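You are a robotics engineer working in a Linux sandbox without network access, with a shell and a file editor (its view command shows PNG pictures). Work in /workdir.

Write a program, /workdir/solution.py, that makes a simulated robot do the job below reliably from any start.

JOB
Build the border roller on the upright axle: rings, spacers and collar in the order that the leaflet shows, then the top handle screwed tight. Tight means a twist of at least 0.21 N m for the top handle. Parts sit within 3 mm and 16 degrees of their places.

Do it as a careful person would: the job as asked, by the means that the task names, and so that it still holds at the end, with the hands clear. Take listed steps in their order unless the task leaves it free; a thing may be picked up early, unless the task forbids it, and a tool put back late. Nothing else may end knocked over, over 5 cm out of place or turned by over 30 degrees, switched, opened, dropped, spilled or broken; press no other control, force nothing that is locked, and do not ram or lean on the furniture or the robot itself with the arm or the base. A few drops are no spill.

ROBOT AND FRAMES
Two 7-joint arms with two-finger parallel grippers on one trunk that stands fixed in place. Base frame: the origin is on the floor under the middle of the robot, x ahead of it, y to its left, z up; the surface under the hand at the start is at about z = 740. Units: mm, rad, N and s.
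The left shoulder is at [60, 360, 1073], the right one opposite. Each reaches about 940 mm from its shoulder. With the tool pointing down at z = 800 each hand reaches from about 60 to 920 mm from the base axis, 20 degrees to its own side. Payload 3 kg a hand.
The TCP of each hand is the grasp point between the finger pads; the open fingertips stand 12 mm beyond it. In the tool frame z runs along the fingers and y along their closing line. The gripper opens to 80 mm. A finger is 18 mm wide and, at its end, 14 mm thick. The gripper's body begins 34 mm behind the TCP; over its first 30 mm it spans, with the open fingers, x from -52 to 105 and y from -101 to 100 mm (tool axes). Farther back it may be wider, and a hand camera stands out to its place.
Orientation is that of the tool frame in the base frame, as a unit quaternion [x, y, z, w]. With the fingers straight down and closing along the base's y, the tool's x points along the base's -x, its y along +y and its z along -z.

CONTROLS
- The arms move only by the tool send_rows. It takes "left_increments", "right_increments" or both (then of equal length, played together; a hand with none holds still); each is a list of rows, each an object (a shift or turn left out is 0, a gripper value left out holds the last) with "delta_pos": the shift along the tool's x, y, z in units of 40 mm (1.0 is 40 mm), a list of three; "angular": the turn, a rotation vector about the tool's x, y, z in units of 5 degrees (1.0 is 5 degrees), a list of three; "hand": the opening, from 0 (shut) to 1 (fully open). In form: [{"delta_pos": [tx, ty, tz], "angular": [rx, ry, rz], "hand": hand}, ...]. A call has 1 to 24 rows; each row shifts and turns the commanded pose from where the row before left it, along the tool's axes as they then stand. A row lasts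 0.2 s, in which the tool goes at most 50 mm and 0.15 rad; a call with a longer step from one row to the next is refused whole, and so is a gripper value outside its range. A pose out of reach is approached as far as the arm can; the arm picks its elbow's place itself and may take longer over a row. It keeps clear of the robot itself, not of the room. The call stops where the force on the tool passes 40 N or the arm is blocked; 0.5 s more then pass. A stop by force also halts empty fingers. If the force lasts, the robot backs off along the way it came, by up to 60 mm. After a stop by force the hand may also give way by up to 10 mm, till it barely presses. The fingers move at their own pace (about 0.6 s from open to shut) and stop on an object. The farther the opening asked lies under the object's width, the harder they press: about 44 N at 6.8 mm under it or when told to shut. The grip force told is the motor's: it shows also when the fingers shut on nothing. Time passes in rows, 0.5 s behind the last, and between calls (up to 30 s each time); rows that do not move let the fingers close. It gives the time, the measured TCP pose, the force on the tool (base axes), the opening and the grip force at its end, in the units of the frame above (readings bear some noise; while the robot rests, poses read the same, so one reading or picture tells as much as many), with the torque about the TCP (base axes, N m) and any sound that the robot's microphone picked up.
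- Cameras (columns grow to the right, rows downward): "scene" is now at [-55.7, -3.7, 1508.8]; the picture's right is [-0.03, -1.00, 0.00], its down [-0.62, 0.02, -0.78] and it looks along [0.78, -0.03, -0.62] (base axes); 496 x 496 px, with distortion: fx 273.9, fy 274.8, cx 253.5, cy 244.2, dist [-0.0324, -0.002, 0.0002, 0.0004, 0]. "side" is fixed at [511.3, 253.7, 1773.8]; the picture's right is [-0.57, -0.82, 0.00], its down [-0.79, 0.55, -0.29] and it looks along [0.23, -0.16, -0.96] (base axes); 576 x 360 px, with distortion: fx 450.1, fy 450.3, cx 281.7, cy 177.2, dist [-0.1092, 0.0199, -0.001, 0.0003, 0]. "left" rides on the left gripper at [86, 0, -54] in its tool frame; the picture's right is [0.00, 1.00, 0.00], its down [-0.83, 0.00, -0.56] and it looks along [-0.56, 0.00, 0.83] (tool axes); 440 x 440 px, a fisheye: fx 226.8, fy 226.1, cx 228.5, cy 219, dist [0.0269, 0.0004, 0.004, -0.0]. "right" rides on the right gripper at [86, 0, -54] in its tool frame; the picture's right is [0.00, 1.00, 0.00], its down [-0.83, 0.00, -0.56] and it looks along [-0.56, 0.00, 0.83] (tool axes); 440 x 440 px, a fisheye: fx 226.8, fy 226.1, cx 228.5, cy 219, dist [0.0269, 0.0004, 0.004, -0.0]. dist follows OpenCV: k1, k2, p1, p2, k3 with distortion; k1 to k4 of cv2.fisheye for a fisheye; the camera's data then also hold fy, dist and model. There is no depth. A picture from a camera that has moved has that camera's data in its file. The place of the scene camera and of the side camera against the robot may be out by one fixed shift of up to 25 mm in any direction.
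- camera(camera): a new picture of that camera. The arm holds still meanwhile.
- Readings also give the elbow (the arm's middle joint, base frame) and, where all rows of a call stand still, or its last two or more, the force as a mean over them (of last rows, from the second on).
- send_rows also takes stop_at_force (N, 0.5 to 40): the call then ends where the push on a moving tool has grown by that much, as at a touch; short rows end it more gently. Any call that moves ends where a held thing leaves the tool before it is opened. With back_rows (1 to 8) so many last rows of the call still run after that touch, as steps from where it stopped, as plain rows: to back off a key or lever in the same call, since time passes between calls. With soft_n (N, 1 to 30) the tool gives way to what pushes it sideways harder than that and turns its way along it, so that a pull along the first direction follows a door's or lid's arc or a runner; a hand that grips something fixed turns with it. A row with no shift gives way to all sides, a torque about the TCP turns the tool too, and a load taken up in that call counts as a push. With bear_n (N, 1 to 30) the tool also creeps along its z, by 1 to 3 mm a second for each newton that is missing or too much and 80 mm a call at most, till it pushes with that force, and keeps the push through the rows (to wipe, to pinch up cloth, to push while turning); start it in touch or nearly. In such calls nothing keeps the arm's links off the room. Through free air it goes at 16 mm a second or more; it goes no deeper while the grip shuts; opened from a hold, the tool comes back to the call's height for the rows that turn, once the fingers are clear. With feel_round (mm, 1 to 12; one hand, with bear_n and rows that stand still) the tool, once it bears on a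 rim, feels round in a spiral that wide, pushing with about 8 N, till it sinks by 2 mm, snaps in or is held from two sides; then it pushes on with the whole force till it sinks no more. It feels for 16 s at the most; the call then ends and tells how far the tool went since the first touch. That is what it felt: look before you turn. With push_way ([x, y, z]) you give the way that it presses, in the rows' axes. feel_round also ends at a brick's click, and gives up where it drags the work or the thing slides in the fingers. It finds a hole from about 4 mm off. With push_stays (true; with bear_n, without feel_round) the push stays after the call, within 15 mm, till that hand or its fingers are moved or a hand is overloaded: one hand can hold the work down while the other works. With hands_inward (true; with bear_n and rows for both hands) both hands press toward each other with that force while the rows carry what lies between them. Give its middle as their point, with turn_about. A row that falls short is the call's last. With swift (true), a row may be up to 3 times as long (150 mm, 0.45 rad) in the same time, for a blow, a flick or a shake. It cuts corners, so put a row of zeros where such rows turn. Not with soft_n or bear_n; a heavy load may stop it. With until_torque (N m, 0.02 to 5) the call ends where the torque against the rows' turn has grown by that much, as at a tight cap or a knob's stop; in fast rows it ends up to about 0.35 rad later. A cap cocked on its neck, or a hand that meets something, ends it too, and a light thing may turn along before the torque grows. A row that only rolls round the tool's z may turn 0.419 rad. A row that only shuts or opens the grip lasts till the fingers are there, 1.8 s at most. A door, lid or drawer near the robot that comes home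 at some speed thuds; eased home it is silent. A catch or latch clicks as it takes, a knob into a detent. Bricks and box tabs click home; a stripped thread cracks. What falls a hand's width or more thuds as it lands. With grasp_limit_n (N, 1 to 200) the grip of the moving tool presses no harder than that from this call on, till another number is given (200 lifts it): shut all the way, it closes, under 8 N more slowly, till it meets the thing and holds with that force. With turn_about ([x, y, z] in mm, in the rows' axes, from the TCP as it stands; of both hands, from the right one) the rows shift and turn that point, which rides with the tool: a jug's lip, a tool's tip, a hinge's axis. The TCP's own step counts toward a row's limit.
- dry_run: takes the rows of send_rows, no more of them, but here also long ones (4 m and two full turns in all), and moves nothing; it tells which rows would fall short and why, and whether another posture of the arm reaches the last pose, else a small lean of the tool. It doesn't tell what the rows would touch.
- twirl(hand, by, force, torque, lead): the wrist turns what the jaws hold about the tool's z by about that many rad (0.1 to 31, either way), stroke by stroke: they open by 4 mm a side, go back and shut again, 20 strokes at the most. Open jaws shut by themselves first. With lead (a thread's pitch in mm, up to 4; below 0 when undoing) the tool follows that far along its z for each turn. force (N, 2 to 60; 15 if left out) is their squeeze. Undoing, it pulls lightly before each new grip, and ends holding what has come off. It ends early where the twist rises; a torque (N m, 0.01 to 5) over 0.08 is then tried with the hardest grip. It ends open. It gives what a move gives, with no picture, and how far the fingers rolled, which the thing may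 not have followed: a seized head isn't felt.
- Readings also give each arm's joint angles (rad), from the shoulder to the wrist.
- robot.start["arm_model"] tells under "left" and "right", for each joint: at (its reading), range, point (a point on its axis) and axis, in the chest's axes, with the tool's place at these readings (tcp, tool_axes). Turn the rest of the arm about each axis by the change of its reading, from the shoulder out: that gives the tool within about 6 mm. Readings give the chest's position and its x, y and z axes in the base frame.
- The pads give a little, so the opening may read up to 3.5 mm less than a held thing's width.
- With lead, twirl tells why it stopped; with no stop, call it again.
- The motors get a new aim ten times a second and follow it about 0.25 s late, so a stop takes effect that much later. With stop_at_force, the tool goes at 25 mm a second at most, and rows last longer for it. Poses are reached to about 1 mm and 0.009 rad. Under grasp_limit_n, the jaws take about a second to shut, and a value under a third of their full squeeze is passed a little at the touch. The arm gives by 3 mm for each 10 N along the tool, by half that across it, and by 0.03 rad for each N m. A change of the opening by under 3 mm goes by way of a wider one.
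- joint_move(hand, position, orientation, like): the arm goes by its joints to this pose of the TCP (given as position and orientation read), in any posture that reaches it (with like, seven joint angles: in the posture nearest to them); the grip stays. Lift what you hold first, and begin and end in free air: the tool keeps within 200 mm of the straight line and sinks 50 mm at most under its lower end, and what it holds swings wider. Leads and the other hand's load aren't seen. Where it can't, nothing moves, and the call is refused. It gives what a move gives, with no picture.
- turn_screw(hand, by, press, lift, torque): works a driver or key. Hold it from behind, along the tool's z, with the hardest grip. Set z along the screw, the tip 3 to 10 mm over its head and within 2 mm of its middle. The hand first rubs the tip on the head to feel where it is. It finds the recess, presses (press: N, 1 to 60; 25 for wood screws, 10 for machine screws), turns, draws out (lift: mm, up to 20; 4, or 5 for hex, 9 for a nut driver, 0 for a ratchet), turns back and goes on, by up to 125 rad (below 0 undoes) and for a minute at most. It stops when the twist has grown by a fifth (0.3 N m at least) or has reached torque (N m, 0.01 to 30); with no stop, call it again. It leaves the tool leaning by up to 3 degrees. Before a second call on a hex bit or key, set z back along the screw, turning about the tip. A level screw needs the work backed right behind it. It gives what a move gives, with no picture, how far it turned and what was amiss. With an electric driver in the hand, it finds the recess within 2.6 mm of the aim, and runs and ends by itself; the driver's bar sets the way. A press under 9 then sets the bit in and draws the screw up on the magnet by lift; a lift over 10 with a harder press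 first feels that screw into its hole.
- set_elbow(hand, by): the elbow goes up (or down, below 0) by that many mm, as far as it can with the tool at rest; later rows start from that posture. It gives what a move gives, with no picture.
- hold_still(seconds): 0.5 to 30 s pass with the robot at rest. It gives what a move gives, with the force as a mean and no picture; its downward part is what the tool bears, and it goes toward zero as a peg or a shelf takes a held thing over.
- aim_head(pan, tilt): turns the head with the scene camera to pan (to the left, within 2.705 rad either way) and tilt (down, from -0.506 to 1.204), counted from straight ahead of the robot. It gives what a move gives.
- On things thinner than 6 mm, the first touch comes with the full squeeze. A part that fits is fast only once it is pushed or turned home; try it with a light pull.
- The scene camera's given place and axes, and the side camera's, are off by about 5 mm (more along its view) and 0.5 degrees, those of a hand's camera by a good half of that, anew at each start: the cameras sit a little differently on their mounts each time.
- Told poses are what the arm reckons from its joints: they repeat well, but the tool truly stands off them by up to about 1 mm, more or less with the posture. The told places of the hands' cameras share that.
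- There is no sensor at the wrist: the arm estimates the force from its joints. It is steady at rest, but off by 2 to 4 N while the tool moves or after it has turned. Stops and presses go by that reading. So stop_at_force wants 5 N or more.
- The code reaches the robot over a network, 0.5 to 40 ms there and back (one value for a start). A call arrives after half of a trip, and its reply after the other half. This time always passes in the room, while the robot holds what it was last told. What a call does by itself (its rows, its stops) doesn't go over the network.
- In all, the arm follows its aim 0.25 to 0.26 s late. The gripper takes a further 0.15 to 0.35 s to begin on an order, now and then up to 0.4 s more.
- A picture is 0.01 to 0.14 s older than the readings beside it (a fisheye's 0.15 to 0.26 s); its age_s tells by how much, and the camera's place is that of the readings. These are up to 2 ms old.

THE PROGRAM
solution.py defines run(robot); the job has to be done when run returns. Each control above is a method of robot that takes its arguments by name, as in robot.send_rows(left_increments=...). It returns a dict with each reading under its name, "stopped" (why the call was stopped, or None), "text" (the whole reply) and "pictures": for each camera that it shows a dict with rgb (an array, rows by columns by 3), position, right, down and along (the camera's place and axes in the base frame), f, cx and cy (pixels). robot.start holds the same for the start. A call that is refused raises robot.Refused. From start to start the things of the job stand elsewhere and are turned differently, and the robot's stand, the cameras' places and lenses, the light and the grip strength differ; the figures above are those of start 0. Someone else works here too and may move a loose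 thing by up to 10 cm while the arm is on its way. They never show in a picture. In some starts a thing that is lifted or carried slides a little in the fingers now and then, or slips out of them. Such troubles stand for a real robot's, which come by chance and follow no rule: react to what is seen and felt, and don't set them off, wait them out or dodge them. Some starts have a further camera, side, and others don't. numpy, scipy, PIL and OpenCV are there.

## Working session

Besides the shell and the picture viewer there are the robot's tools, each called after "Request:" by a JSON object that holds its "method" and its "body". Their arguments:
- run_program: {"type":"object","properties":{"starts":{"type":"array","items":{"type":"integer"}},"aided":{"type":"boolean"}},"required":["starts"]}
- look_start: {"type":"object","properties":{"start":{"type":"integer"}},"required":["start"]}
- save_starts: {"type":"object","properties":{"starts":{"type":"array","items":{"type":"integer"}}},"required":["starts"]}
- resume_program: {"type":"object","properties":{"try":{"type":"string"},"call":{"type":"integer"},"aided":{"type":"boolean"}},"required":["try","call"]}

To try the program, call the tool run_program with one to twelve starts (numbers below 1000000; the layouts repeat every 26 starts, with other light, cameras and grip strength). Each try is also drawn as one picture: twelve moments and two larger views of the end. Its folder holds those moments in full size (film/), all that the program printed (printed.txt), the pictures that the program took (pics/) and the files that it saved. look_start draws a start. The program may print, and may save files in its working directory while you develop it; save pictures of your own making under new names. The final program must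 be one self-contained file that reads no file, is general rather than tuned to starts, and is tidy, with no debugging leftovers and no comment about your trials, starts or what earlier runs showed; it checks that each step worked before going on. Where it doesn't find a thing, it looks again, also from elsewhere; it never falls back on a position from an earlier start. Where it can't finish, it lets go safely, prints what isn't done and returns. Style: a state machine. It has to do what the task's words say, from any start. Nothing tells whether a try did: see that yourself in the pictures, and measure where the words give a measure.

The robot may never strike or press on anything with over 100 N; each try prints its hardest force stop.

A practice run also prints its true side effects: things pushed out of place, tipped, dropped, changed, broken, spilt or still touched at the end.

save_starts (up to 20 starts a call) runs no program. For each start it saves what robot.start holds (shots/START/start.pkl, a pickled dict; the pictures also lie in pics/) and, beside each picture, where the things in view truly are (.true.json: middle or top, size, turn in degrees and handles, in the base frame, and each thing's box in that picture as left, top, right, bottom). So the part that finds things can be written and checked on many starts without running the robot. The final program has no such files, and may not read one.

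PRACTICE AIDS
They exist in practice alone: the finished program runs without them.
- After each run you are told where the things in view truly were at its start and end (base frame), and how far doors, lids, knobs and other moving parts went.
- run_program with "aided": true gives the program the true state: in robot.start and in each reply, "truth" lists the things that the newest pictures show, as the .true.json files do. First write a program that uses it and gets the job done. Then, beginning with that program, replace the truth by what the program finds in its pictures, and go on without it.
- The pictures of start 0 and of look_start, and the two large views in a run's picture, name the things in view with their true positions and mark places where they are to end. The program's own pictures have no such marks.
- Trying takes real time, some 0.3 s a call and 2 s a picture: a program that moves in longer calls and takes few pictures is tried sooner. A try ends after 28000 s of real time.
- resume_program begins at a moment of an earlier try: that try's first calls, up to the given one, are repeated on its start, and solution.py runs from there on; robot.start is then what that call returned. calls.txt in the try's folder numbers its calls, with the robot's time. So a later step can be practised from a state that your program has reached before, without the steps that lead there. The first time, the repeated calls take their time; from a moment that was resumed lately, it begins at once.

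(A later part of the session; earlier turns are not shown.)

```bash
cd /workdir && cat src/a_head.py src/b_geom.py src/c_view.py src/d_parts.py
```

```text
"""Builds the border roller on its upright axle, in the order that the leaflet shows.

Lengths are in mm and angles in rad. A hand's stance is (x, y, z, heading, lean): its TCP, the side
on which its camera stands out, and how far the fingers tip that way. A thing's pose is
(x, y, z, yaw, tilt about x, tilt about y) of the middle of its upper face.
"""
import itertools
from collections import Counter, namedtuple

import cv2
import numpy as np
from scipy.spatial.transform import Rotation

TABLE_Z, TABLE_XS, TABLE_YS = 740.0, (540, 1050), (-560, 520)
FREE_XS, FREE_YS = (660, 860), (100, 370)
SHOULDER = {'left': np.array([60.0, 360.0, 1073.0]), 'right': np.array([60.0, -360.0, 1073.0])}
MIRROR = {'left': 1.0, 'right': -1.0}
UPPER_ARM, FOREARM, FOREARM_SKEW = 326.6, 392.8, 0.2116
WRIST_BACK, WRIST_ASIDE = 207.0, 88.0
PITCH_LIMIT, ROLL_LIMITS = -0.55, (-3.62, 2.05)

Kind = namedtuple('Kind', 'name radius height count')
BLACK, BLUE, RED, GREEN, YELLOW = (Kind(colour + ' ring', 25.0, 12.0, 1)
                                   for colour in ('black', 'blue', 'red', 'green', 'yellow'))
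SHORT, LONG = Kind('short brown spacer', 16.0, 9.0, 2), Kind('long white spacer', 16.0, 15.0, 2)
COLLAR, HANDLE = Kind('brass collar', 19.0, 9.0, 1), Kind('top handle', 16.0, 66.0, 1)
DISCS = (BLACK, BLUE, RED, GREEN, YELLOW, SHORT, LONG, COLLAR)
BORE, BEVEL = 6.65, 0.25
WHITE_LINE = (-4.0, -8.0)
HANDLE_FLAT, FERRULE = 12.0, 18.0
FLANGE_Z, HEX_END_Z, TIP_Z = TABLE_Z + 76, TABLE_Z + 190, TABLE_Z + 207
SIXTH, DEGREE = np.pi / 3, np.pi / 180
UP = np.array([0.0, 0.0, 1.0])


# ---------------------------------------------------------------- reach and clearance

def rot_z(angle):
    c, s = np.cos(angle), np.sin(angle)
    return np.array([[c, -s, 0.0], [s, c, 0.0], [0.0, 0.0, 1.0]])


def heading_vector(heading):
    return np.array([np.cos(heading), np.sin(heading), 0.0])


def wrap(angle, period=2 * np.pi):
    return (angle + period / 2) % period - period / 2


def tool_axes(heading, lean):
    """Tool axes (columns) with the camera towards `heading` and the fingers leaning that way."""
    c, s = np.cos(lean), np.sin(lean)
    return rot_z(heading) @ np.array([[c, 0.0, s], [0.0, -1.0, 0.0], [s, 0.0, -c]])


def bearing(side, point):
    """Direction of a point as seen from the shoulder."""
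    return np.arctan2(point[1] - SHOULDER[side][1], point[0] - SHOULDER[side][0])


def posture(side, stance):
    """The easiest arm posture for a stance as (strain, wrist, elbow); out of reach the strain is infinite.

    Headings are not wrapped: they count the turns of the last joint.
    """
    point, (heading, lean) = stance[:3], stance[3:]
    axes, mirror = tool_axes(heading, lean), MIRROR[side]
    roll = mirror * (heading - bearing(side, point)) - np.pi + np.linspace(-1.5, 1.5, 61)
    link = np.cos(roll)[:, None] * axes[:, 0] + mirror * np.sin(roll)[:, None] * axes[:, 1]
    wrist = point - WRIST_BACK * axes[:, 2] + WRIST_ASIDE * link
    span = np.linalg.norm(wrist - SHOULDER[side], axis=1)
    along = (wrist - SHOULDER[side]) / span[:, None]
    fold = np.arccos(np.clip((FOREARM ** 2 + span ** 2 - UPPER_ARM ** 2) / (2 * FOREARM * span), -1, 1))
    ahead, aside = along @ axes[:, 2], -(along * link).sum(1)
    ratio = np.cos(fold + FOREARM_SKEW) / np.hypot(ahead, aside)
    pitch = np.arctan2(aside, ahead) - np.arccos(np.clip(ratio, -1, 1))
    forearm = np.cos(pitch)[:, None] * axes[:, 2] - np.sin(pitch)[:, None] * link
    outward = along * (forearm * along).sum(1)[:, None] - forearm
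    outward /= np.linalg.norm(outward, axis=1)[:, None] + 1e-9
    swivel = np.arccos(np.clip(outward[:, 2] / np.hypot(along[:, 0], along[:, 1]), -1, 1))
    slack = UPPER_ARM + FOREARM - span
    fits = ((ratio < 1) & (slack > 0) & (swivel < 1.0) & (pitch > PITCH_LIMIT)
            & (roll > ROLL_LIMITS[0]) & (roll < ROLL_LIMITS[1]))
    if not fits.any():
        return np.inf, None, None
    strain = (4 * swivel ** 2 + 3 * np.exp(-np.maximum(slack, 0) / 10) + 2 * np.exp((PITCH_LIMIT - pitch) / 0.15)
              + 2 * np.exp((ROLL_LIMITS[0] - roll) / 0.15) + 2 * np.exp((roll - ROLL_LIMITS[1]) / 0.15))
    k = np.argmin(np.where(fits, strain, np.inf))
    elbow = wrist[k] + FOREARM * (np.sin(fold[k]) * outward[k] - np.cos(fold[k]) * along[k])
    return strain[k], wrist[k], elbow


def box_skin(xs, ys, zs, step=10.0):
    """Points on the faces of a box."""
    ticks = [np.linspace(a, b, int(np.ceil((b - a) / step)) + 1) for a, b in (xs, ys, zs)]
    points = np.stack(np.meshgrid(*ticks), -1).reshape(-1, 3)
    return points[((points == points.min(0)) | (points == points.max(0))).any(1)]


def finger_skin(opening):
    """Points on both fingers, in the tool frame."""
    inner = opening / 2
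    finger = np.vstack([box_skin((-9, 9), (inner, inner + 14), (-8, 12), 6),
                        box_skin((-10, 10), (inner + 8, inner + 27), (-34, -12), 8)])
    return np.vstack([finger, finger * [1, -1, 1]])


# The gripper's body, the wrist, a plug, the camera and its bracket, as spans along the tool's x, y and z.
HAND_BOXES = np.array([[(-21, 21), (-101, 101), (-60, -34)], [(-27, 27), (-101, 101), (-100, -60)],
                       [(-26, 26), (-100, 100), (-155, -100)], [(-35, 35), (-75, 75), (-155, -100)],
                       [(-42, 42), (-42, 42), (-240, -100)], [(-52, -28), (-18, 18), (-82, -45)],
                       [(76, 110), (-16, 16), (-85, -50)], [(28, 76), (-8, 8), (-100, -70)]], float)
HAND_SKIN = np.vstack([box_skin(*box, 10 if box[2, 1] > -55 else 15) for box in HAND_BOXES])


def lowest_over_axle(lean, ahead):
    """How low the TCP may go with the axle between the fingers and `ahead` of it, the hand clear of the tip."""
    zs = np.arange(TIP_Z, FLANGE_Z, -2.0)
    radii, lowest = np.where(zs > HEX_END_Z, 4.0, 7.0), TIP_Z
    while lowest > FLANGE_Z:
        axle = (ahead * heading_vector(0) + (zs - lowest + 2)[:, None] * UP) @ tool_axes(0, lean)
        outside = np.maximum(HAND_BOXES[..., 0] - axle[:, None], axle[:, None] - HAND_BOXES[..., 1]).clip(0)
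        if (np.linalg.norm(outside, axis=2).min(1) - radii).min() < 1.5:
            break
        lowest -= 2
    return lowest


class Obstacles:
    """Upright posts (x, y, radius, top) and the leaflet, each with all the room below it."""

    def __init__(self, posts, leaflet):
        self.posts, self.leaflet = np.array(posts, float).reshape(-1, 4), leaflet

    def gap(self, points):
        """How far the nearest of some points is from the obstacles."""
        aside = np.hypot(points[:, None, 0] - self.posts[:, 0], points[:, None, 1] - self.posts[:, 1])
        aside, above = aside - self.posts[:, 2], points[:, None, 2] - self.posts[:, 3]
        gap = np.where((aside > 0) & (above > 0), np.hypot(aside, above), np.maximum(aside, above)).min(initial=1e3)
        return gap if self.leaflet is None else min(gap, leaflet_gap(self.leaflet, points).min())

    def room(self, side, stance, opening):
        """The least room round the fingers, and round the hand and forearm, at a stance."""
        point, axes = stance[:3], tool_axes(*stance[3:])
        skin = point + HAND_SKIN @ axes.T
        fingers, hand = self.gap(point + finger_skin(opening) @ axes.T), min(self.gap(skin), skin[:, 2].min() - TABLE_Z)
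        strain, wrist, elbow = posture(side, stance)
        if strain == np.inf:
            return fingers, hand
        limb = wrist + np.linspace(0, 0.8, 9)[:, None] * (elbow - wrist)
        inward = MIRROR[side] * np.cross(wrist - elbow, UP)
        inward /= np.linalg.norm(inward)
        return fingers, min(hand, self.gap(np.vstack([limb + k * inward for k in (-15, 30, 80)])) - 62)


# ---------------------------------------------------------------- pictures and edges

def edge_field(image, blur=0.9):
    """Edges as complex numbers: twice the angle of their normal, with a strength from 0 to 1."""
    smooth = cv2.GaussianBlur(image, (0, 0), blur)
    gradient = cv2.Sobel(smooth, -1, 1, 0, scale=0.125) + 1j * cv2.Sobel(smooth, -1, 0, 1, scale=0.125)
    field = (gradient ** 2).sum(2)
    strength = np.sqrt(np.abs(field)) + 1e-6
    nearby = cv2.GaussianBlur(cv2.dilate(strength, np.ones((3, 3))), (0, 0), 1.0)
    return field / strength / (nearby + 4.0)


def sample(image, pixels):
    """Values of an image at an array of (column, row) places; zero outside it."""
    flat = np.asarray(pixels, np.float32).reshape(-1, 2)
    padded = np.zeros((-(-len(flat) // 1024) * 1024, 2), np.float32)
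    padded[:len(flat)] = flat
    values = cv2.remap(image, padded.reshape(-1, 1024, 2), None, cv2.INTER_LINEAR)
    return values.reshape(len(padded), -1)[:len(flat)].reshape(pixels.shape[:-1] + image.shape[2:])


class View:
    """A picture of a hand's fisheye camera, whose true place is `shift` (its own axes) off the told one."""

    def __init__(self, picture, shift, point, axes, opening):
        self.picture, self.image = picture, picture['rgb'].astype(np.float32)
        self.axes = np.array([picture[name] for name in ('right', 'down', 'along')])
        self.eye = np.array(picture['position']) + shift @ self.axes
        self.clear = self.free_of_hand(point, axes, opening)
        edges = edge_field(self.image)
        self.edges = np.dstack([edges.real, edges.imag]).astype(np.float32)

    def project(self, points):
        lens, local = self.picture, (points - self.eye) @ self.axes.T
        aside = np.hypot(local[..., 0], local[..., 1]) + 1e-9
        angle = np.arctan2(aside, local[..., 2])
        scale = angle * np.polyval([*lens['dist'][::-1], 1.0], angle ** 2) / aside
        return local[..., :2] * scale[..., None] * [lens['f'], lens['fy']] + [lens['cx'], lens['cy']]

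    def free_of_hand(self, point, axes, opening):
        """A mask of the pixels that show the room and not the hand or the rim of the lens."""
        rows, columns = self.image.shape[:2]
        mask = np.zeros((rows, columns), np.uint8)
        cv2.circle(mask, (int(self.picture['cx']), int(self.picture['cy'])), int(1.08 * self.picture['f']), 1, -1)
        rim = self.project(point + np.linspace([21, -101, -33], [21, 101, -33], 15) @ axes.T)
        cv2.fillPoly(mask, [np.int32([[0, rim[0, 1]], *rim, [columns, rim[-1, 1]], [columns, rows], [0, rows]])], 0)
        for finger in np.split(finger_skin(opening), 2):
            for piece in (finger[finger[:, 2] > -10], finger[finger[:, 2] < -5]):
                cv2.fillConvexPoly(mask, cv2.convexHull(np.int32(self.project(point + piece @ axes.T))), 0)
        return mask.astype(np.float32)

    def shows(self, points):
        return sample(self.clear, self.project(points)) > 0.5

    def colours(self, points):
        return sample(self.image, self.project(points))

    def edge_match(self, outline, poses):
        """For each pose and each piece of an outline, how well an edge of the picture runs along it."""
        ends = self.project(place(outline.reshape(-1, 3), poses)).reshape(len(poses), -1, 2, 2)
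        run = (ends[:, :, 1] - ends[:, :, 0]) @ [1, 1j] + 1e-9
        return -((sample(self.edges, ends.mean(2)) @ [1, 1j]) * np.conj(run) / run).real

    def matcher(self, outline):
        return lambda poses: self.edge_match(outline, poses).mean(1)


def turns_of(poses):
    tilts = Rotation.from_rotvec(np.column_stack([poses[:, 4:6], np.zeros(len(poses))]))
    return (tilts * Rotation.from_rotvec(poses[:, 3:4] * [0, 0, 1])).as_matrix()


def place(points, poses):
    """Points of a thing's own frame in the base frame, for each of its poses."""
    return points @ turns_of(poses).transpose(0, 2, 1) + poses[:, None, :3]


def pose_at(x, y, z, yaw=0.0):
    return np.array([x, y, z, yaw, 0.0, 0.0])


def line(start, end, count):
    """An outline is an array of short pieces, each with two ends."""
    ends = np.linspace(start, end, count + 1)
    return np.stack([ends[:-1], ends[1:]], 1)


def polyline(corners, count):
    """Straight edges from corner to corner, without the corners themselves."""
    corners = np.array(corners, float)
    return np.vstack([line(a + (b - a) / 10, b + (a - b) / 10, count) for a, b in zip(corners, corners[1:])])


def circle(radius, z, count):
    angles = np.linspace(0, 2 * np.pi, count + 1)
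    reach = radius / np.cos(np.pi / count)
    ends = np.column_stack([reach * np.cos(angles), reach * np.sin(angles), np.full(count + 1, z)])
    return np.stack([ends[:-1], ends[1:]], 1)


def hexagon(flat, z, count=6):
    """The sides of a hexagon whose flats lie `flat` from its middle, one of them towards +x."""
    side = line([flat, -0.5 * flat, z], [flat, 0.5 * flat, z], count)
    return np.vstack([side @ rot_z(k * SIXTH).T for k in range(6)])


def climb(score, pose, steps, rounds=5):
    """The best pose near a first one, by a pattern search along `steps` that halves them each round."""
    moves = np.array(list(itertools.product((0, -1, 1), repeat=len(steps)))) @ np.array(steps)
    for _ in range(rounds):
        for _ in range(8):
            scores = score(pose + moves)
            best = np.argmax(scores)
            pose = pose + moves[best]
            if best == 0:
                break
        moves = moves / 2
    return pose, scores[best]


def best_of(score, pose, *ranges):
    """The best pose on a grid round a first one; each range is a step and a count to either side."""
    counts = np.array(list(itertools.product(*(range(-count, count + 1) for _, count in ranges))))
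    poses = pose + counts @ np.array([step for step, _ in ranges])
    return poses[np.argmax(np.concatenate([score(poses[k:k + 2000]) for k in range(0, len(poses), 2000)]))]


ALONG_X, ALONG_Y, ALONG_Z, YAW, TILT_X, TILT_Y = np.eye(6)


def camera_shift(view, point, axes, opening):
    """How far a camera sits off its assumed place, from where its own finger pads show; and the fit."""
    inner, outer = opening / 2 + 1, opening / 2 + 8.9
    pad = polyline([[9.3, inner, 8.7], [9.3, outer, 8.7], [9.3, outer, -5.3],
                    [-9.9, outer, -5.3], [-9.9, inner, -5.3]], 8)
    outline = np.vstack([pad, pad * [1, -1, 1]]) @ axes.T
    right, down, along = np.hstack([view.axes, np.zeros((3, 3))])
    score = view.matcher(outline)
    pose = best_of(score, pose_at(*point), (0.9 * right, 11), (0.9 * down, 11), (3 * along, 4))
    pose, fit = climb(score, pose, [0.4 * right, 0.4 * down, along], 4)
    return view.axes @ (point - pose[:3]), fit


# ---------------------------------------------------------------- rings, spacers and collar

def disc_outline(kind, eye, pose):
    """The edges of a disc that can be seen from `eye`: all of its upper face and some of its lower."""
    eye = (eye - pose[:3]) @ turns_of(pose[None])[0]

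    def off_axis(pieces):
        middles = pieces.mean(1)
        through = middles + (eye - middles) * kind.height / (eye[2] + kind.height)
        return np.hypot(through[:, 0], through[:, 1])

    foot, bore = circle(kind.radius, -kind.height, 24), hexagon(BORE, -kind.height, 3)
    return np.vstack([circle(kind.radius - BEVEL, 0, 60), hexagon(BORE, 0),
                      foot[off_axis(foot) > kind.radius + 1], bore[off_axis(bore) < BORE - 0.7]])


def fit_disc(view, kind, pose, reach=5.0, loose=()):
    """The pose of a disc near a first one and how well it fits; `loose` adds steps to x, y and yaw."""
    rims = np.vstack([circle(kind.radius - BEVEL, 0, 36), circle(1.05 * BORE, 0, 12)])
    pixel = np.linalg.norm(pose[:3] - view.eye) / view.picture['f']
    count = int(np.ceil(reach / pixel))
    pose = best_of(view.matcher(rims), pose,
                   (pixel * ALONG_X, count), (pixel * ALONG_Y, count))
    steps = [pixel * ALONG_X, pixel * ALONG_Y, *loose]
    pose, _ = climb(view.matcher(rims), pose, steps, 2)
    pose = best_of(view.matcher(hexagon(BORE, 0)), pose,
                   (SIXTH / 15 * YAW, 7), (0.5 * pixel * ALONG_X, 1), (0.5 * pixel * ALONG_Y, 1))
    outline = disc_outline(kind, view.eye, pose)
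    return climb(view.matcher(outline), pose, np.array([*steps, 0.1 * YAW]) / 2, 4)


# A part's colour against the table round it: log of green, of red over green and of blue over green.
# None stands for the bare table.
TINTS = {BLACK: [(-1.04, -0.06, 0.19)], BLUE: [(-0.35, -0.58, 0.62)], RED: [(-0.75, 0.82, 0.0)],
         GREEN: [(-0.15, -0.68, -0.38)], YELLOW: [(0.05, 0.08, -1.0), (0.05, 0.0, -0.6)],
         SHORT: [(-0.6, 0.28, -0.12)], LONG: [(0.3, -0.11, 0.16)],
         COLLAR: [(-0.3, 0.15, -0.7), (0.1, 0.05, -0.55), (0.3, -0.1, -0.2), (0.39, -0.18, 0.25)],
         HANDLE: [(-0.4, 0.16, -0.33), (-0.65, 0.22, -0.33)], None: [(0.0, 0.0, 0.0)]}


def tint_gap(kind, colour, table, shade=0.0):
    """How far a colour is from that of a kind of part, which may lie in so much shade."""
    ratio = np.log((colour + 8) / (table + 8))
    offs = [(ratio - ratio[..., 1:2] * [1, 0, 1])[..., [1, 0, 2]] - known for known in TINTS[kind]]
    return np.min([np.linalg.norm((off - np.clip(off, [-shade, 0, 0], 0)) * [0.5, 1, 0.8], axis=-1) for off in offs], 0)


def median_colour(view, pose, radii, z):
    points = place(np.vstack([circle(radius, z, 24)[:, 0] for radius in radii]), pose[None])[0]
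    points = points[view.shows(points)]
    return np.median(view.colours(points), 0) if len(points) else np.zeros(3)


def disc_tint_gap(view, kind, pose):
    return tint_gap(kind, median_colour(view, pose, np.linspace(10, kind.radius - 3.5, 3), 0),
                    median_colour(view, pose, kind.radius + np.array([14, 20, 26]), -kind.height))


def peaks(scores, least, apart):
    """Rows and columns of the local maxima of a map, the highest first."""
    tops = np.argwhere((scores > least) & (scores == cv2.dilate(scores, np.ones((2 * apart + 1,) * 2))))
    return tops[np.argsort(-scores[tuple(tops.T)])]


def plan_of(view, z):
    """A level grid under the camera, about as fine as the picture: its cell, its points and their pixels."""
    cell = (view.eye[2] - TABLE_Z) / 240
    ticks = np.arange(-300, 301) * cell
    grid = np.stack(np.broadcast_arrays(view.eye[0] + ticks, view.eye[1] + ticks[:, None], z), -1)
    return cell, grid, view.project(grid)


def spot_discs(view):
    """Discs that lie flat on the table, as (merit, kind, pose), the best first."""
    cell, grid, pixels = plan_of(view, TABLE_Z + 11)
    field = edge_field(sample(view.image, pixels), 1.2) * sample(view.clear, pixels)
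    offsets = np.arange(-int(30 / cell), int(30 / cell) + 1) * cell
    spokes = offsets + 1j * offsets[:, None] + 1e-9

    def roundness(radius):
        weights = np.exp(-((np.abs(spokes) - radius) / cell) ** 2)
        kernel = weights / weights.sum() * spokes / np.conj(spokes)
        return cv2.filter2D(field.real, -1, kernel.real) + cv2.filter2D(field.imag, -1, kernel.imag)

    bore, sightings = cv2.dilate(roundness(1.05 * BORE), np.ones((3, 3))), []
    for radius in {kind.radius for kind in DISCS}:
        for row, column in peaks(0.65 * roundness(radius) + 0.35 * bore, 0.33, 5)[:14]:
            for kind in (kind for kind in DISCS if kind.radius == radius):
                sight = grid[row, column] - view.eye
                pose = pose_at(*(view.eye + sight * (TABLE_Z + kind.height - view.eye[2]) / sight[2]))
                if disc_tint_gap(view, kind, pose) < 0.35:
                    pose, fit = fit_disc(view, kind, pose, 2 * cell)
                    sightings.append((fit - 0.5 * disc_tint_gap(view, kind, pose), kind, pose))
    found = []
    for merit, kind, pose in sorted(sightings, key=lambda sighting: -sighting[0]):
        if merit > 0.3 and all(np.hypot(*(pose - other)[:2]) > 28 for _, _, other in found):
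            found.append((merit, kind, pose))
    return found


# ---------------------------------------------------------------- handle, holder and axle

def handle_outline(eye, pose):
    """The edges of the handle, a chamfered hexagon on a round ferrule, that can be seen from `eye`."""
    eye = (eye - pose[:3]) @ turns_of(pose[None])[0]
    low, corner = FERRULE - HANDLE.height, np.array([HANDLE_FLAT, HANDLE_FLAT * np.tan(SIXTH / 2), 0])
    facing = [eye @ heading_vector(k * SIXTH) > HANDLE_FLAT for k in range(7)]
    pieces = [hexagon(HANDLE_FLAT - 3.2, 0, 3), hexagon(HANDLE_FLAT, -3.2, 5),
              hexagon(HANDLE_FLAT, low, 4)[np.repeat(facing[:6], 4)]]
    pieces += [line(corner + [0, 0, -5], corner + [0, 0, low + 2], 10) @ rot_z(k * SIXTH).T
               for k in range(6) if facing[k] or facing[k + 1]]
    for z, limit in ((low, 0), (-HANDLE.height, HANDLE.radius ** 2)):
        rim = circle(HANDLE.radius, z, 36)
        pieces.append(rim[rim.mean(1)[:, :2] @ eye[:2] > limit])
    return np.vstack(pieces)


def outline_of(kind, eye, pose):
    return handle_outline(eye, pose) if kind == HANDLE else disc_outline(kind, eye, pose)


def handle_sketch(view):
    """A matcher for the standing handle that needs no yaw."""
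    rims = np.vstack([circle(HANDLE.radius, z - HANDLE.height, 16) for z in (0, FERRULE)])
    sketch = np.vstack([rims[rims.mean(1)[:, 0] > 0], circle(13, -3, 12),
                        *(line([0, y, -6], [0, y, -44], 7) for y in (-13, 13))])

    def score(poses):
        facing = poses.copy()
        facing[:, 3] = np.arctan2(view.eye[1] - poses[:, 1], view.eye[0] - poses[:, 0])
        return view.edge_match(sketch, facing).mean(1)
    return score


def fit_handle(view, pose, reach=5.0):
    """The pose of the standing handle near a first one, and how well it fits."""
    pixel = np.linalg.norm(pose[:3] - view.eye) / view.picture['f']
    count, fits = int(np.ceil(reach / pixel)), []
    for yaw in np.arange(10) * SIXTH / 10:
        score = view.matcher(handle_outline(view.eye, pose_at(*pose[:3], yaw)))
        first = best_of(score, pose_at(*pose[:3], yaw), (pixel * ALONG_X, count), (pixel * ALONG_Y, count))
        fits.append(climb(score, first, [pixel * ALONG_X / 2, pixel * ALONG_Y / 2, 0.03 * YAW], 3))
    return max(fits, key=lambda fit: fit[1])


def spot_handle(view):
    """What looks like the standing handle, as (merit, kind, pose), the best first."""
    grid, sightings = table_poses(TABLE_Z + HANDLE.height, 4.0), []
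    for spot in peaks(score_map(view, handle_sketch(view), grid, 1.4), 0.25, 3)[:30]:
        pose = grid[tuple(spot)]
        facing = np.arctan2(view.eye[1] - pose[1], view.eye[0] - pose[0])
        flank = np.array([pose[:3] + HANDLE_FLAT * heading_vector(facing + aside) - depth * UP
                          for aside in (-0.5, 0, 0.5) for depth in (15, 25, 35, 42)])
        gap = tint_gap(HANDLE, np.median(view.colours(flank), 0), median_colour(view, pose, (45, 55, 65), -HANDLE.height))
        if gap < 0.16:
            pose, fit = fit_handle(view, pose, 6.0)
            sightings.append((fit + 0.1 - gap, HANDLE, pose))
    return sorted(sightings, key=lambda sighting: -sighting[0])


def fit_held(view, kind, expected, across):
    """The pose of a thing between the fingers, where it can slide and swing about the level `across`."""
    ahead, swing = np.array([across[1], -across[0], 0, 0, 0, 0]), across[0] * TILT_X + across[1] * TILT_Y
    aside, sight = np.array([*across, 0, 0, 0]), np.array([*(expected[:3] - view.eye), 0, 0, 0])
    sight /= np.linalg.norm(sight)
    steps = np.array([0.3 * ahead, 0.3 * aside, 0.7 * sight, 0.02 * swing, 0.04 * YAW])

    def wary(pose):
        match = view.matcher(outline_of(kind, view.eye, pose))
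        return lambda poses: (match(poses) - 0.002 * np.linalg.norm((poses - expected)[:, :3], axis=1)
                              - 0.15 * np.linalg.norm((poses - expected)[:, 4:], axis=1))

    firsts = [expected + tilt * swing for tilt in np.arange(-5, 6) * 0.1]
    firsts = [best_of(wary(pose), pose, (0.7 * ahead, 17), (2 * sight, 5), (0.035 * swing, 1)) for pose in firsts]
    firsts = [expected] + sorted(firsts, key=lambda pose: -wary(pose)(pose[None])[0])[:3]
    pose, _ = max((climb(wary(pose), pose, steps, 2) for pose in firsts), key=lambda fit: fit[1])
    return climb(wary(pose), pose, steps / 2, 2)


def holder_outline():
    """The holder's plate with its two tabs, its boss and the axle's flange, in a frame on the table."""
    half = np.vstack([polyline([[12, 36, 6], [36, 36, 6], [36, 0, 6], [36, -36, 6], [12, -36, 6]], 5),
                      polyline([[12, 36, 4], [12, 58.3, 4], [-12, 58.3, 4], [-12, 36, 4]], 4)])
    return np.vstack([half, half * [-1, -1, 1], circle(32, 50, 16), circle(19.3, FLANGE_Z - TABLE_Z, 32)])


def on_table(point):
    return TABLE_XS[0] < point[0] < TABLE_XS[1] and TABLE_YS[0] < point[1] < TABLE_YS[1]


def table_poses(z, step):
    """A grid of upright poses over the part of the table that the arms reach."""
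    x, y = np.meshgrid(np.arange(*TABLE_XS, step), np.arange(*TABLE_YS, step))
    return np.stack([x, y, np.full_like(x, z), *np.zeros((3, *x.shape))], -1)


def score_map(view, score, grid, slant):
    """A score over those poses of a grid that the view shows at no more than a slant; zero elsewhere."""
    offsets = grid[..., :3] - view.eye
    inside = (np.hypot(offsets[..., 0], offsets[..., 1]) < -slant * offsets[..., 2]) & view.shows(grid[..., :3])
    scores = np.zeros(grid.shape[:2], np.float32)
    scores[inside] = np.concatenate([score(poses) for poses in np.array_split(grid[inside], 8) if len(poses)] or [[]])
    return scores


def find_holder(views):
    """The holder's pose and fit: a dark block on the table under a round flange."""
    grid, plate, around = table_poses(TABLE_Z, 6.0), circle(30, 6, 12)[:, 0], circle(80, 0, 12)[:, 0]

    def darkness(view):
        def score(poses):
            inner, outer = (np.log(view.colours(place(ring, poses)).sum(2) + 24) for ring in (plate, around))
            return np.clip(np.percentile(outer, 25, axis=1) - inner.mean(1), 0, 1)
        return score

    darks = sum(score_map(view, darkness(view), grid, 1.2) for view in views)
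    outline, fits = holder_outline(), []
    for spot in peaks(darks, 0.3, 6)[:3]:
        pose = grid[tuple(spot)]
        view = min((view for view in views if view.shows(pose[:3])), key=lambda view: np.hypot(*(view.eye - pose[:3])[:2]))
        pose = best_of(view.matcher(outline), pose, (2 * ALONG_X, 8), (2 * ALONG_Y, 8), (np.pi / 45 * YAW, 22))
        fits.append(climb(view.matcher(outline), pose, [ALONG_X, ALONG_Y, 0.02 * YAW], 4))
    return max(fits, key=lambda fit: fit[1], default=(None, 0.0))


def bore_yaw(view, pose):
    """The yaw of a disc, from the directions of the edges round its hexagonal bore."""
    ticks = np.arange(-11, 11.1, 0.25)
    spokes = ticks + 1j * ticks[:, None]
    face = view.colours(place(np.stack([spokes.real, spokes.imag, 0 * spokes.real], -1), pose[None]))
    gradient = cv2.Sobel(face, -1, 1, 0, ksize=5) + 1j * cv2.Sobel(face, -1, 0, 1, ksize=5)
    field = (gradient ** 2).sum(2)[np.abs(spokes) < 9.5]
    return pose[3] + np.angle((field ** 3 / (np.abs(field) + 1e-6) ** 2.25).sum()) / 6


def fit_tip(view, tip):
    """The pose of the axle's tip near a first one, seen from about straight above, and the fit."""
    score = view.matcher(np.vstack([circle(3.1, 0, 18), hexagon(5.9, HEX_END_Z - TIP_Z, 3)]))
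    pose = best_of(score, tip, (0.4 * ALONG_X, 10), (0.4 * ALONG_Y, 10))
    return climb(score, pose, [0.2 * ALONG_X, 0.2 * ALONG_Y], 2)


def fit_threaded(view, kind, tip, lowest):
    """The height of the upper face of a disc on the axle, no lower than `lowest`, and how well it fits."""
    score = view.matcher(circle(kind.radius - BEVEL, 0, 48))
    poses = [best_of(score, pose_at(*tip[:2], z), (0.5 * ALONG_X, 1), (0.5 * ALONG_Y, 1))
             for z in np.arange(lowest, TIP_Z + kind.height, 1.0)]
    fits = score(np.array(poses))
    return poses[np.argmax(fits)][2], fits.max()
```

```bash
cd /workdir && cat src/d_tumbled.py src/e_leaflet.py src/f_arm.py
```

```text
# ---------------------------------------------------------------- parts that have fallen over

def fallen_poses(kind, eye, lies):
    """Poses of a part for some lies, each turned about its own axis to face `eye`.

    A lie is x and y of the part's middle, the direction in which its axis tips, how far it does,
    and the height of the part's lowest point over the table.
    """
    x, y, way, tilt, lift = lies.T
    axes = np.column_stack([np.sin(tilt) * np.cos(way), np.sin(tilt) * np.sin(way), np.cos(tilt)])
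    z = TABLE_Z + lift + kind.radius * np.abs(np.sin(tilt)) + kind.height / 2 * np.abs(np.cos(tilt))
    poses = np.column_stack([np.column_stack([x, y, z]) + axes * kind.height / 2,
                             np.zeros(len(lies)), -tilt * np.sin(way), tilt * np.cos(way)])
    sights = np.einsum('ni,nij->nj', eye - poses[:, :3], turns_of(poses))
    poses[:, 3] = np.arctan2(sights[:, 1], sights[:, 0])
    return poses


def alike_and_bare(kind, colours, table):
    """Which colours are those of a kind of part, and which those of the bare table, lit or in shade."""
    alike = tint_gap(kind, colours, table, 0.6) < np.minimum(0.3, tint_gap(None, colours, table, 0.7))
    return alike, ~alike & (tint_gap(None, colours, table, 1.0) < 0.16)


def fallen_matcher(view, kind, table):
    """A score for lies, from a part's colour and the edges of its flank and of the end that faces the camera.

    Where a lie fits hardly better than resting upright on the table does, that wins.
    """
    radius, foot = kind.radius, -kind.height
    if kind == HANDLE:
        rims, bores = [circle(13, -3, 12), circle(radius, foot + FERRULE, 12), circle(radius, foot, 12)], []
        flank = np.vstack([line([0, 13, -6], [0, 13, -44], 9), line([0, radius, -50], [0, radius, foot], 4)])
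    else:
        rims = [circle(radius, z, 32) for z in (0, *(WHITE_LINE if kind == BLACK else ()), foot)]
        bores = [circle(1.05 * BORE, z, 8) for z in (0, foot)]
        flank = line([0, radius, -1.5], [0, radius, foot + 1.5], 5)
    near, far = ([rim[sign * rim.mean(1)[:, 0] > 0] for rim in rims] for sign in (1, -1))
    sides = np.vstack([flank, flank * [1, -1, 1], *near])
    upper, lower = np.vstack([far[0], *bores[:1]]), np.vstack([far[-1], *bores[1:]])
    skin = np.vstack([circle(flank[0, 0, 1], z, 12)[[-2, -1, 0, 1, 2], 0] for z in (0.15 * foot, 0.85 * foot)])
    alike = np.float32(alike_and_bare(kind, view.image, table)[0])

    def score(lies):
        poses = fallen_poses(kind, view.eye, lies)
        above = ((view.eye - poses[:, :3]) * turns_of(poses)[:, :, 2]).sum(1) > foot / 2
        end = np.where(above[:, None], view.edge_match(upper, poses), view.edge_match(lower, poses))
        edges = np.hstack([view.edge_match(sides, poses), end]).mean(1)
        colour = sample(alike, view.project(place(skin, poses))).mean(1)
        return edges + 0.2 * (colour - 0.6) + 0.07 * np.exp(-(lies[:, 3] / 0.12) ** 2 - (lies[:, 4] / 3) ** 2)
    return score


def fit_fallen(view, kind, middle, reach, slants):
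    """The pose of a fallen part near a first middle and one of some (way, tilt, lift), and how well it fits."""
    score = fallen_matcher(view, kind, median_colour(view, pose_at(*middle[:2], TABLE_Z), (45, 55, 65), 0))
    step = max(1.5, 1.5 * np.linalg.norm(middle - view.eye) / view.picture['f'])
    steps, count = np.diag([step, step, 0.1, 0.1, 0.0])[:3 if kind == HANDLE else 4], int(np.ceil(reach / step))
    lies = np.array([best_of(score, np.array([*middle[:2], *slant]), (steps[0], count), (steps[1], count))
                     for slant in slants])
    lie, fit = max((climb(score, lie, steps / 2, 3) for lie in lies[np.argsort(-score(lies))[:5]]),
                   key=lambda found: found[1])
    return fallen_poses(kind, view.eye, lie[None])[0], fit


def doubt(view, kind, pose):
    """What speaks against a sighting: a silhouette of another colour, or no bare table round it."""
    def silhouette(margin):
        rims = np.vstack([circle(kind.radius + margin, z, 16)[:, 0] for z in (margin, -kind.height - margin)])
        hull = cv2.convexHull(np.int32(view.project(place(rims, pose[None])[0]).round()))
        return cv2.fillConvexPoly(np.zeros_like(view.clear), hull, 1) > 0

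    inside, band = silhouette(-1), silhouette(10) & ~silhouette(3) & (view.clear > 0)
    if not inside.any() or not band.any() or view.clear[inside].mean() < 0.9:
        return 1.0
    table = np.percentile(view.image[band], 65, axis=0)
    alike, bare = alike_and_bare(kind, view.image[inside], table)[0], alike_and_bare(kind, view.image[band], table)[1]
    return max(0.0, 0.35 - alike.mean()) + 1.5 * (1 - bare.mean()) ** 2


def spot_fallen(view, kind, is_open):
    """Parts of a kind, however they have come to rest, at places that are `is_open`; as (merit, kind, pose)."""
    cell, grid, pixels = plan_of(view, TABLE_Z + kind.radius)
    colours, clear = sample(view.image, pixels), sample(view.clear, pixels) > 0.5
    coarse = np.where(clear[..., None], colours, np.median(colours[clear], 0))[::5, ::5].astype(np.uint8)
    table = cv2.resize(cv2.medianBlur(coarse, 2 * int(16 / cell) + 1), clear.shape).astype(np.float32)
    (alike, bare), size = alike_and_bare(kind, colours, table), max(kind.radius, kind.height / 2)
    outer, inner = (cv2.blur(np.float32(bare | ~clear), (2 * int(k * (size + 2) / cell) + 1,) * 2) for k in (2, 1))
    blobs = cv2.GaussianBlur(np.float32(alike & clear), (0, 0), size / 2 / cell) * np.clip(4 * outer - inner, 0, 3) ** 2
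    spots = [grid[tuple(spot)] for spot in peaks(blobs, 0.5, int(size / cell))[:30]]

    ways, sightings = np.arange(24) * np.pi / 12, []
    slants = [(way, np.pi / 2, 0.0) for way in ways]
    if kind != HANDLE:
        slants[12:] = [*itertools.product(ways[::2], (0.3, 0.65, 1.1), [0.0]), *((0.0, 0.0, z) for z in (0, 9, 12, 15))]
    for middle in [spot for spot in spots if is_open(spot)][:3]:
        pose, fit = fit_fallen(view, kind, middle, 0.6 * size, slants)
        sightings.append((fit - doubt(view, kind, pose) + (0.1 if kind == HANDLE else -0.04), kind, pose))
    return sightings


# ---------------------------------------------------------------- the leaflet

SHEET_HALF, SHEET_LENGTH, SHEET_LEAN, SHEET_DEPTH = 210.0, 303.0, 0.495, 195.0
DRAWING_AXIS, FIRST_ROW, ROW_PITCH = -105.0, 42.7, 20.8


def on_sheet(across, up):
    """Points of the leaflet's sheet, in a frame at the middle of its lower edge with x to the back."""
    across, up = np.broadcast_arrays(across, up)
    return np.stack([up * np.sin(SHEET_LEAN), -across, up * np.cos(SHEET_LEAN)], -1)


def sheet_border(inset):
    side, low, high = SHEET_HALF - inset, inset, SHEET_LENGTH - inset
    return on_sheet(np.array([-side, side, side, -side, -side]), np.array([low, low, high, high, low]))


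def find_leaflet(views):
    """The leaflet's pose and fit: a rectangle that is whiter than what lies round it."""
    inside, outside = (polyline(sheet_border(inset), 4).mean(1) for inset in (9, -9))
    whiteness = [np.dstack([np.log(cv2.GaussianBlur(view.image[..., 2], (0, 0), 1.5) + 8), view.clear]) for view in views]

    def contrast(poses):
        total = 0
        for view, white in zip(views, whiteness):
            a, b = (sample(white, view.project(place(points, poses))) for points in (inside, outside))
            total += (np.clip(a[..., 0] - b[..., 0], -0.2, 0.2) * a[..., 1] * b[..., 1]).sum(1)
        return total

    pose = best_of(contrast, pose_at(900, 0, TABLE_Z), (14 * ALONG_X, 15), (14 * ALONG_Y, 30), (0.07 * YAW, 9))
    outline = polyline(sheet_border(0), 20)
    seen = [(view, outline[view.shows(place(outline.mean(1), pose[None])[0])]) for view in views]

    def match(poses):
        return np.hstack([view.edge_match(pieces, poses) for view, pieces in seen if len(pieces)]).mean(1)

    pose = best_of(match, pose, (2.5 * ALONG_X, 5), (2.5 * ALONG_Y, 5), (0.012 * YAW, 5))
    return climb(match, pose, [ALONG_X, ALONG_Y, 0.005 * YAW], 2)


# Logarithm of each bar's colour over that of the paper.
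INKS = {BLACK: (-0.73, -0.73, -0.72), BLUE: (-0.6, -0.38, -0.1), RED: (-0.07, -0.48, -0.52),
        GREEN: (-0.35, -0.13, -0.3), YELLOW: (0.04, -0.05, -0.48), SHORT: (-0.47, -0.75, -0.95),
        LONG: (0.09, 0.13, 0.18), COLLAR: (-0.1, -0.29, -0.87)}


def read_order(view, leaflet):
    """The discs in the order of the drawing from the bottom up, or None if the picture leaves a doubt."""
    discs = [kind for kind in DISCS for _ in range(kind.count)]
    ups = FIRST_ROW + ROW_PITCH * np.arange(len(discs))[:, None, None] + np.array([-2.5, 0.0, 2.5])[:, None]

    def strip(across):
        points = place(on_sheet(DRAWING_AXIS + across, ups).reshape(len(discs), -1, 3), leaflet[None])
        return np.log(view.colours(points).mean(1) + 8) if view.shows(points).all() else None

    middle, ends, paper = (strip(np.concatenate([across, -across]) + offset) for across, offset in
                           ((np.arange(12, 23, 2.0), 0), (np.arange(33, 40, 1.5), 0), (np.arange(0, 12, 4.0), -68)))
    if middle is None or ends is None or paper is None:
        return None
    drawn = np.hstack([middle - paper, ends - paper])
    inks = np.array([[*INKS[kind], *np.multiply(INKS[kind], kind.radius > 20)] for kind in discs])
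    order = [discs[k] for k in np.linalg.norm(drawn[:, None] - inks, axis=2).argmin(1)]
    return order if sorted(order) == sorted(discs) else None


def leaflet_gap(leaflet, points):
    """How far points are from the leaflet and the room under it."""
    local = (points - leaflet[:3]) @ rot_z(leaflet[3])
    return np.max([np.abs(local[:, 1]) - SHEET_HALF, local[:, 0] - SHEET_DEPTH,
                   local[:, 2] - SHEET_LENGTH * np.cos(SHEET_LEAN),
                   local[:, 2] * np.sin(SHEET_LEAN) - local[:, 0] * np.cos(SHEET_LEAN)], 0)


# ---------------------------------------------------------------- the arms

def stance_at(point, heading, lean):
    return np.array([*point, heading, lean])


def raised(stance, height):
    return stance + np.array([0, 0, height, 0, 0])


def legs(start, goal, step, turn=0.14):
    """Stances along a straight line, the first left out, no more than a step and a turn apart."""
    count = int(np.ceil(max(1, np.linalg.norm((goal - start)[:3]) / step, np.hypot(*(goal - start)[3:]) / turn)))
    return np.linspace(start, goal, count + 1)[1:]


class Arm:
    """One arm. Rows count from the commanded pose, so that is what `stance` and `axes` keep."""

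    def __init__(self, robot, side):
        self.robot, self.side, self.mirror, self.reading = robot, side, MIRROR[side], robot.start
        self.camera_shifts = []
        self.adopt(bearing(side, self.told('position')) + self.mirror * (self.told('joint angles')[6] + np.pi))

    def told(self, name):
        return np.array(self.reading[f'{self.side}_{name}'])

    def measured(self):
        return self.told('position'), Rotation.from_quat(self.told('orientation')).as_matrix()

    @property
    def width(self):
        return float(self.told('gripper_width'))

    def actual(self, near=None):
        """The measured stance, with its heading within half a turn of `near` or of the commanded one."""
        (point, axes), near = self.measured(), self.stance[3] if near is None else near
        return stance_at(point, near + wrap(np.arctan2(axes[0, 1], -axes[1, 1]) - near), np.arctan2(axes[2, 0], -axes[2, 2]))

    def adopt(self, near):
        """Take the measured pose for the commanded one, as the robot does after a stop."""
        self.stance, self.axes = self.actual(near), self.measured()[1]

    def send(self, rows, **options):
        self.reading = self.robot.send_rows(**{self.side + '_increments': rows}, **options)
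        return not self.reading['stopped']

    def follow(self, stances, opening=None, touching=False, **stops):
        """Pass through some stances, a row each, and tell whether the hand got to the last."""
        for batch in np.array_split(stances, -(-len(stances) // 24)):
            rows, halfway = [], (self.stance[3] + batch[-1, 3]) / 2
            for stance in batch:
                shift = (stance - self.stance)[:3] @ self.axes
                turn = Rotation.from_matrix(self.axes.T @ tool_axes(*stance[3:])).as_rotvec()
                turn /= max(1.0, np.linalg.norm(turn) / 0.149)
                rows.append({'delta_pos': (shift / 40).tolist(), 'angular': (turn / (5 * DEGREE)).tolist()})
                self.stance, self.axes = stance, self.axes @ Rotation.from_rotvec(turn).as_matrix()
            if opening is not None:
                rows[0]['hand'] = opening / 80
            arrived = self.send(rows, **stops)
            lag = self.told('position') - self.stance[:3]
            if not arrived or (not touching and np.linalg.norm(lag) > 5):
                self.adopt(halfway)
                return False
        if not touching and not stops:
            self.stance = self.stance + np.array([*lag / 2, 0, 0])
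        return True

    def move(self, stance, step=40.0, **options):
        return self.follow(legs(self.stance, stance, step), **options)

    def feel(self, stance, step=3.0, force=7.0):
        """Go slowly, and stop at a touch."""
        return self.move(stance, step, stop_at_force=force)

    def rise_to(self, z):
        return self.move(raised(self.stance, max(0.0, z - self.stance[2])), 20.0)

    def grip(self, opening, **options):
        self.send([{'hand': opening / 80}], **options)

    def look(self):
        """A view of the hand's camera; the first ones with open fingers also tell how the camera sits."""
        self.reading = self.robot.hold_still(seconds=0.5)
        picture, hand = self.robot.camera(camera=self.side)['pictures'][self.side], (*self.measured(), self.width)
        if self.width > 78 and len(self.camera_shifts) < 7:
            shift, fit = camera_shift(View(picture, np.zeros(3), *hand), *hand)
            if fit > 0.55:
                self.camera_shifts.append(shift)
        return View(picture, np.median(self.camera_shifts or [np.zeros(3)], 0), *hand)

    def travel(self, goal, obstacles, floor=TIP_Z + 60, load=None, opening=None):
        """Go to a stance at a height of `floor`, rising on the way where something needs more room.

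        The wrist makes its large turns upright, at a place where it is free to. `load` is points of
        a held thing in the tool frame.
        """
        corners = [raised(self.stance, max(0.0, floor - self.stance[2]))]
        twists = [self.mirror * (stance[3] - bearing(self.side, stance)) for stance in (self.stance, goal)]
        if max(twists) > 100 * DEGREE and abs(twists[0] - twists[1]) > 60 * DEGREE:
            stage = np.array([700.0, self.mirror * 270.0, floor])
            corners += [stance_at(stage, bearing(self.side, stage) + self.mirror * twist, 0.0)
                        for twist in np.clip(twists, -10 * DEGREE, 280 * DEGREE)]
        corners.append(raised(goal, floor - goal[2]))
        step = 40.0 if load is None else 25.0

        def cramped(stance):
            fingers, hand = obstacles.room(self.side, stance, max(self.width, opening or 0))
            if load is not None:
                fingers = min(fingers, obstacles.gap(stance[:3] + load @ tool_axes(*stance[3:]).T))
            return min(fingers, hand) < 18

        way, extra = list(legs(self.stance, corners[0], 20.0)), 0.0
        for stance in np.vstack([legs(a, b, step) for a, b in zip(corners, corners[1:])]):
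            while stance[2] + extra < TIP_Z + 120 and cramped(raised(stance, extra)):
                extra += 20.0
                way.append(raised(way[-1], 20.0))
            way.append(raised(stance, extra))
        return self.follow(np.vstack([way, legs(way[-1], goal, step)]), opening)
```

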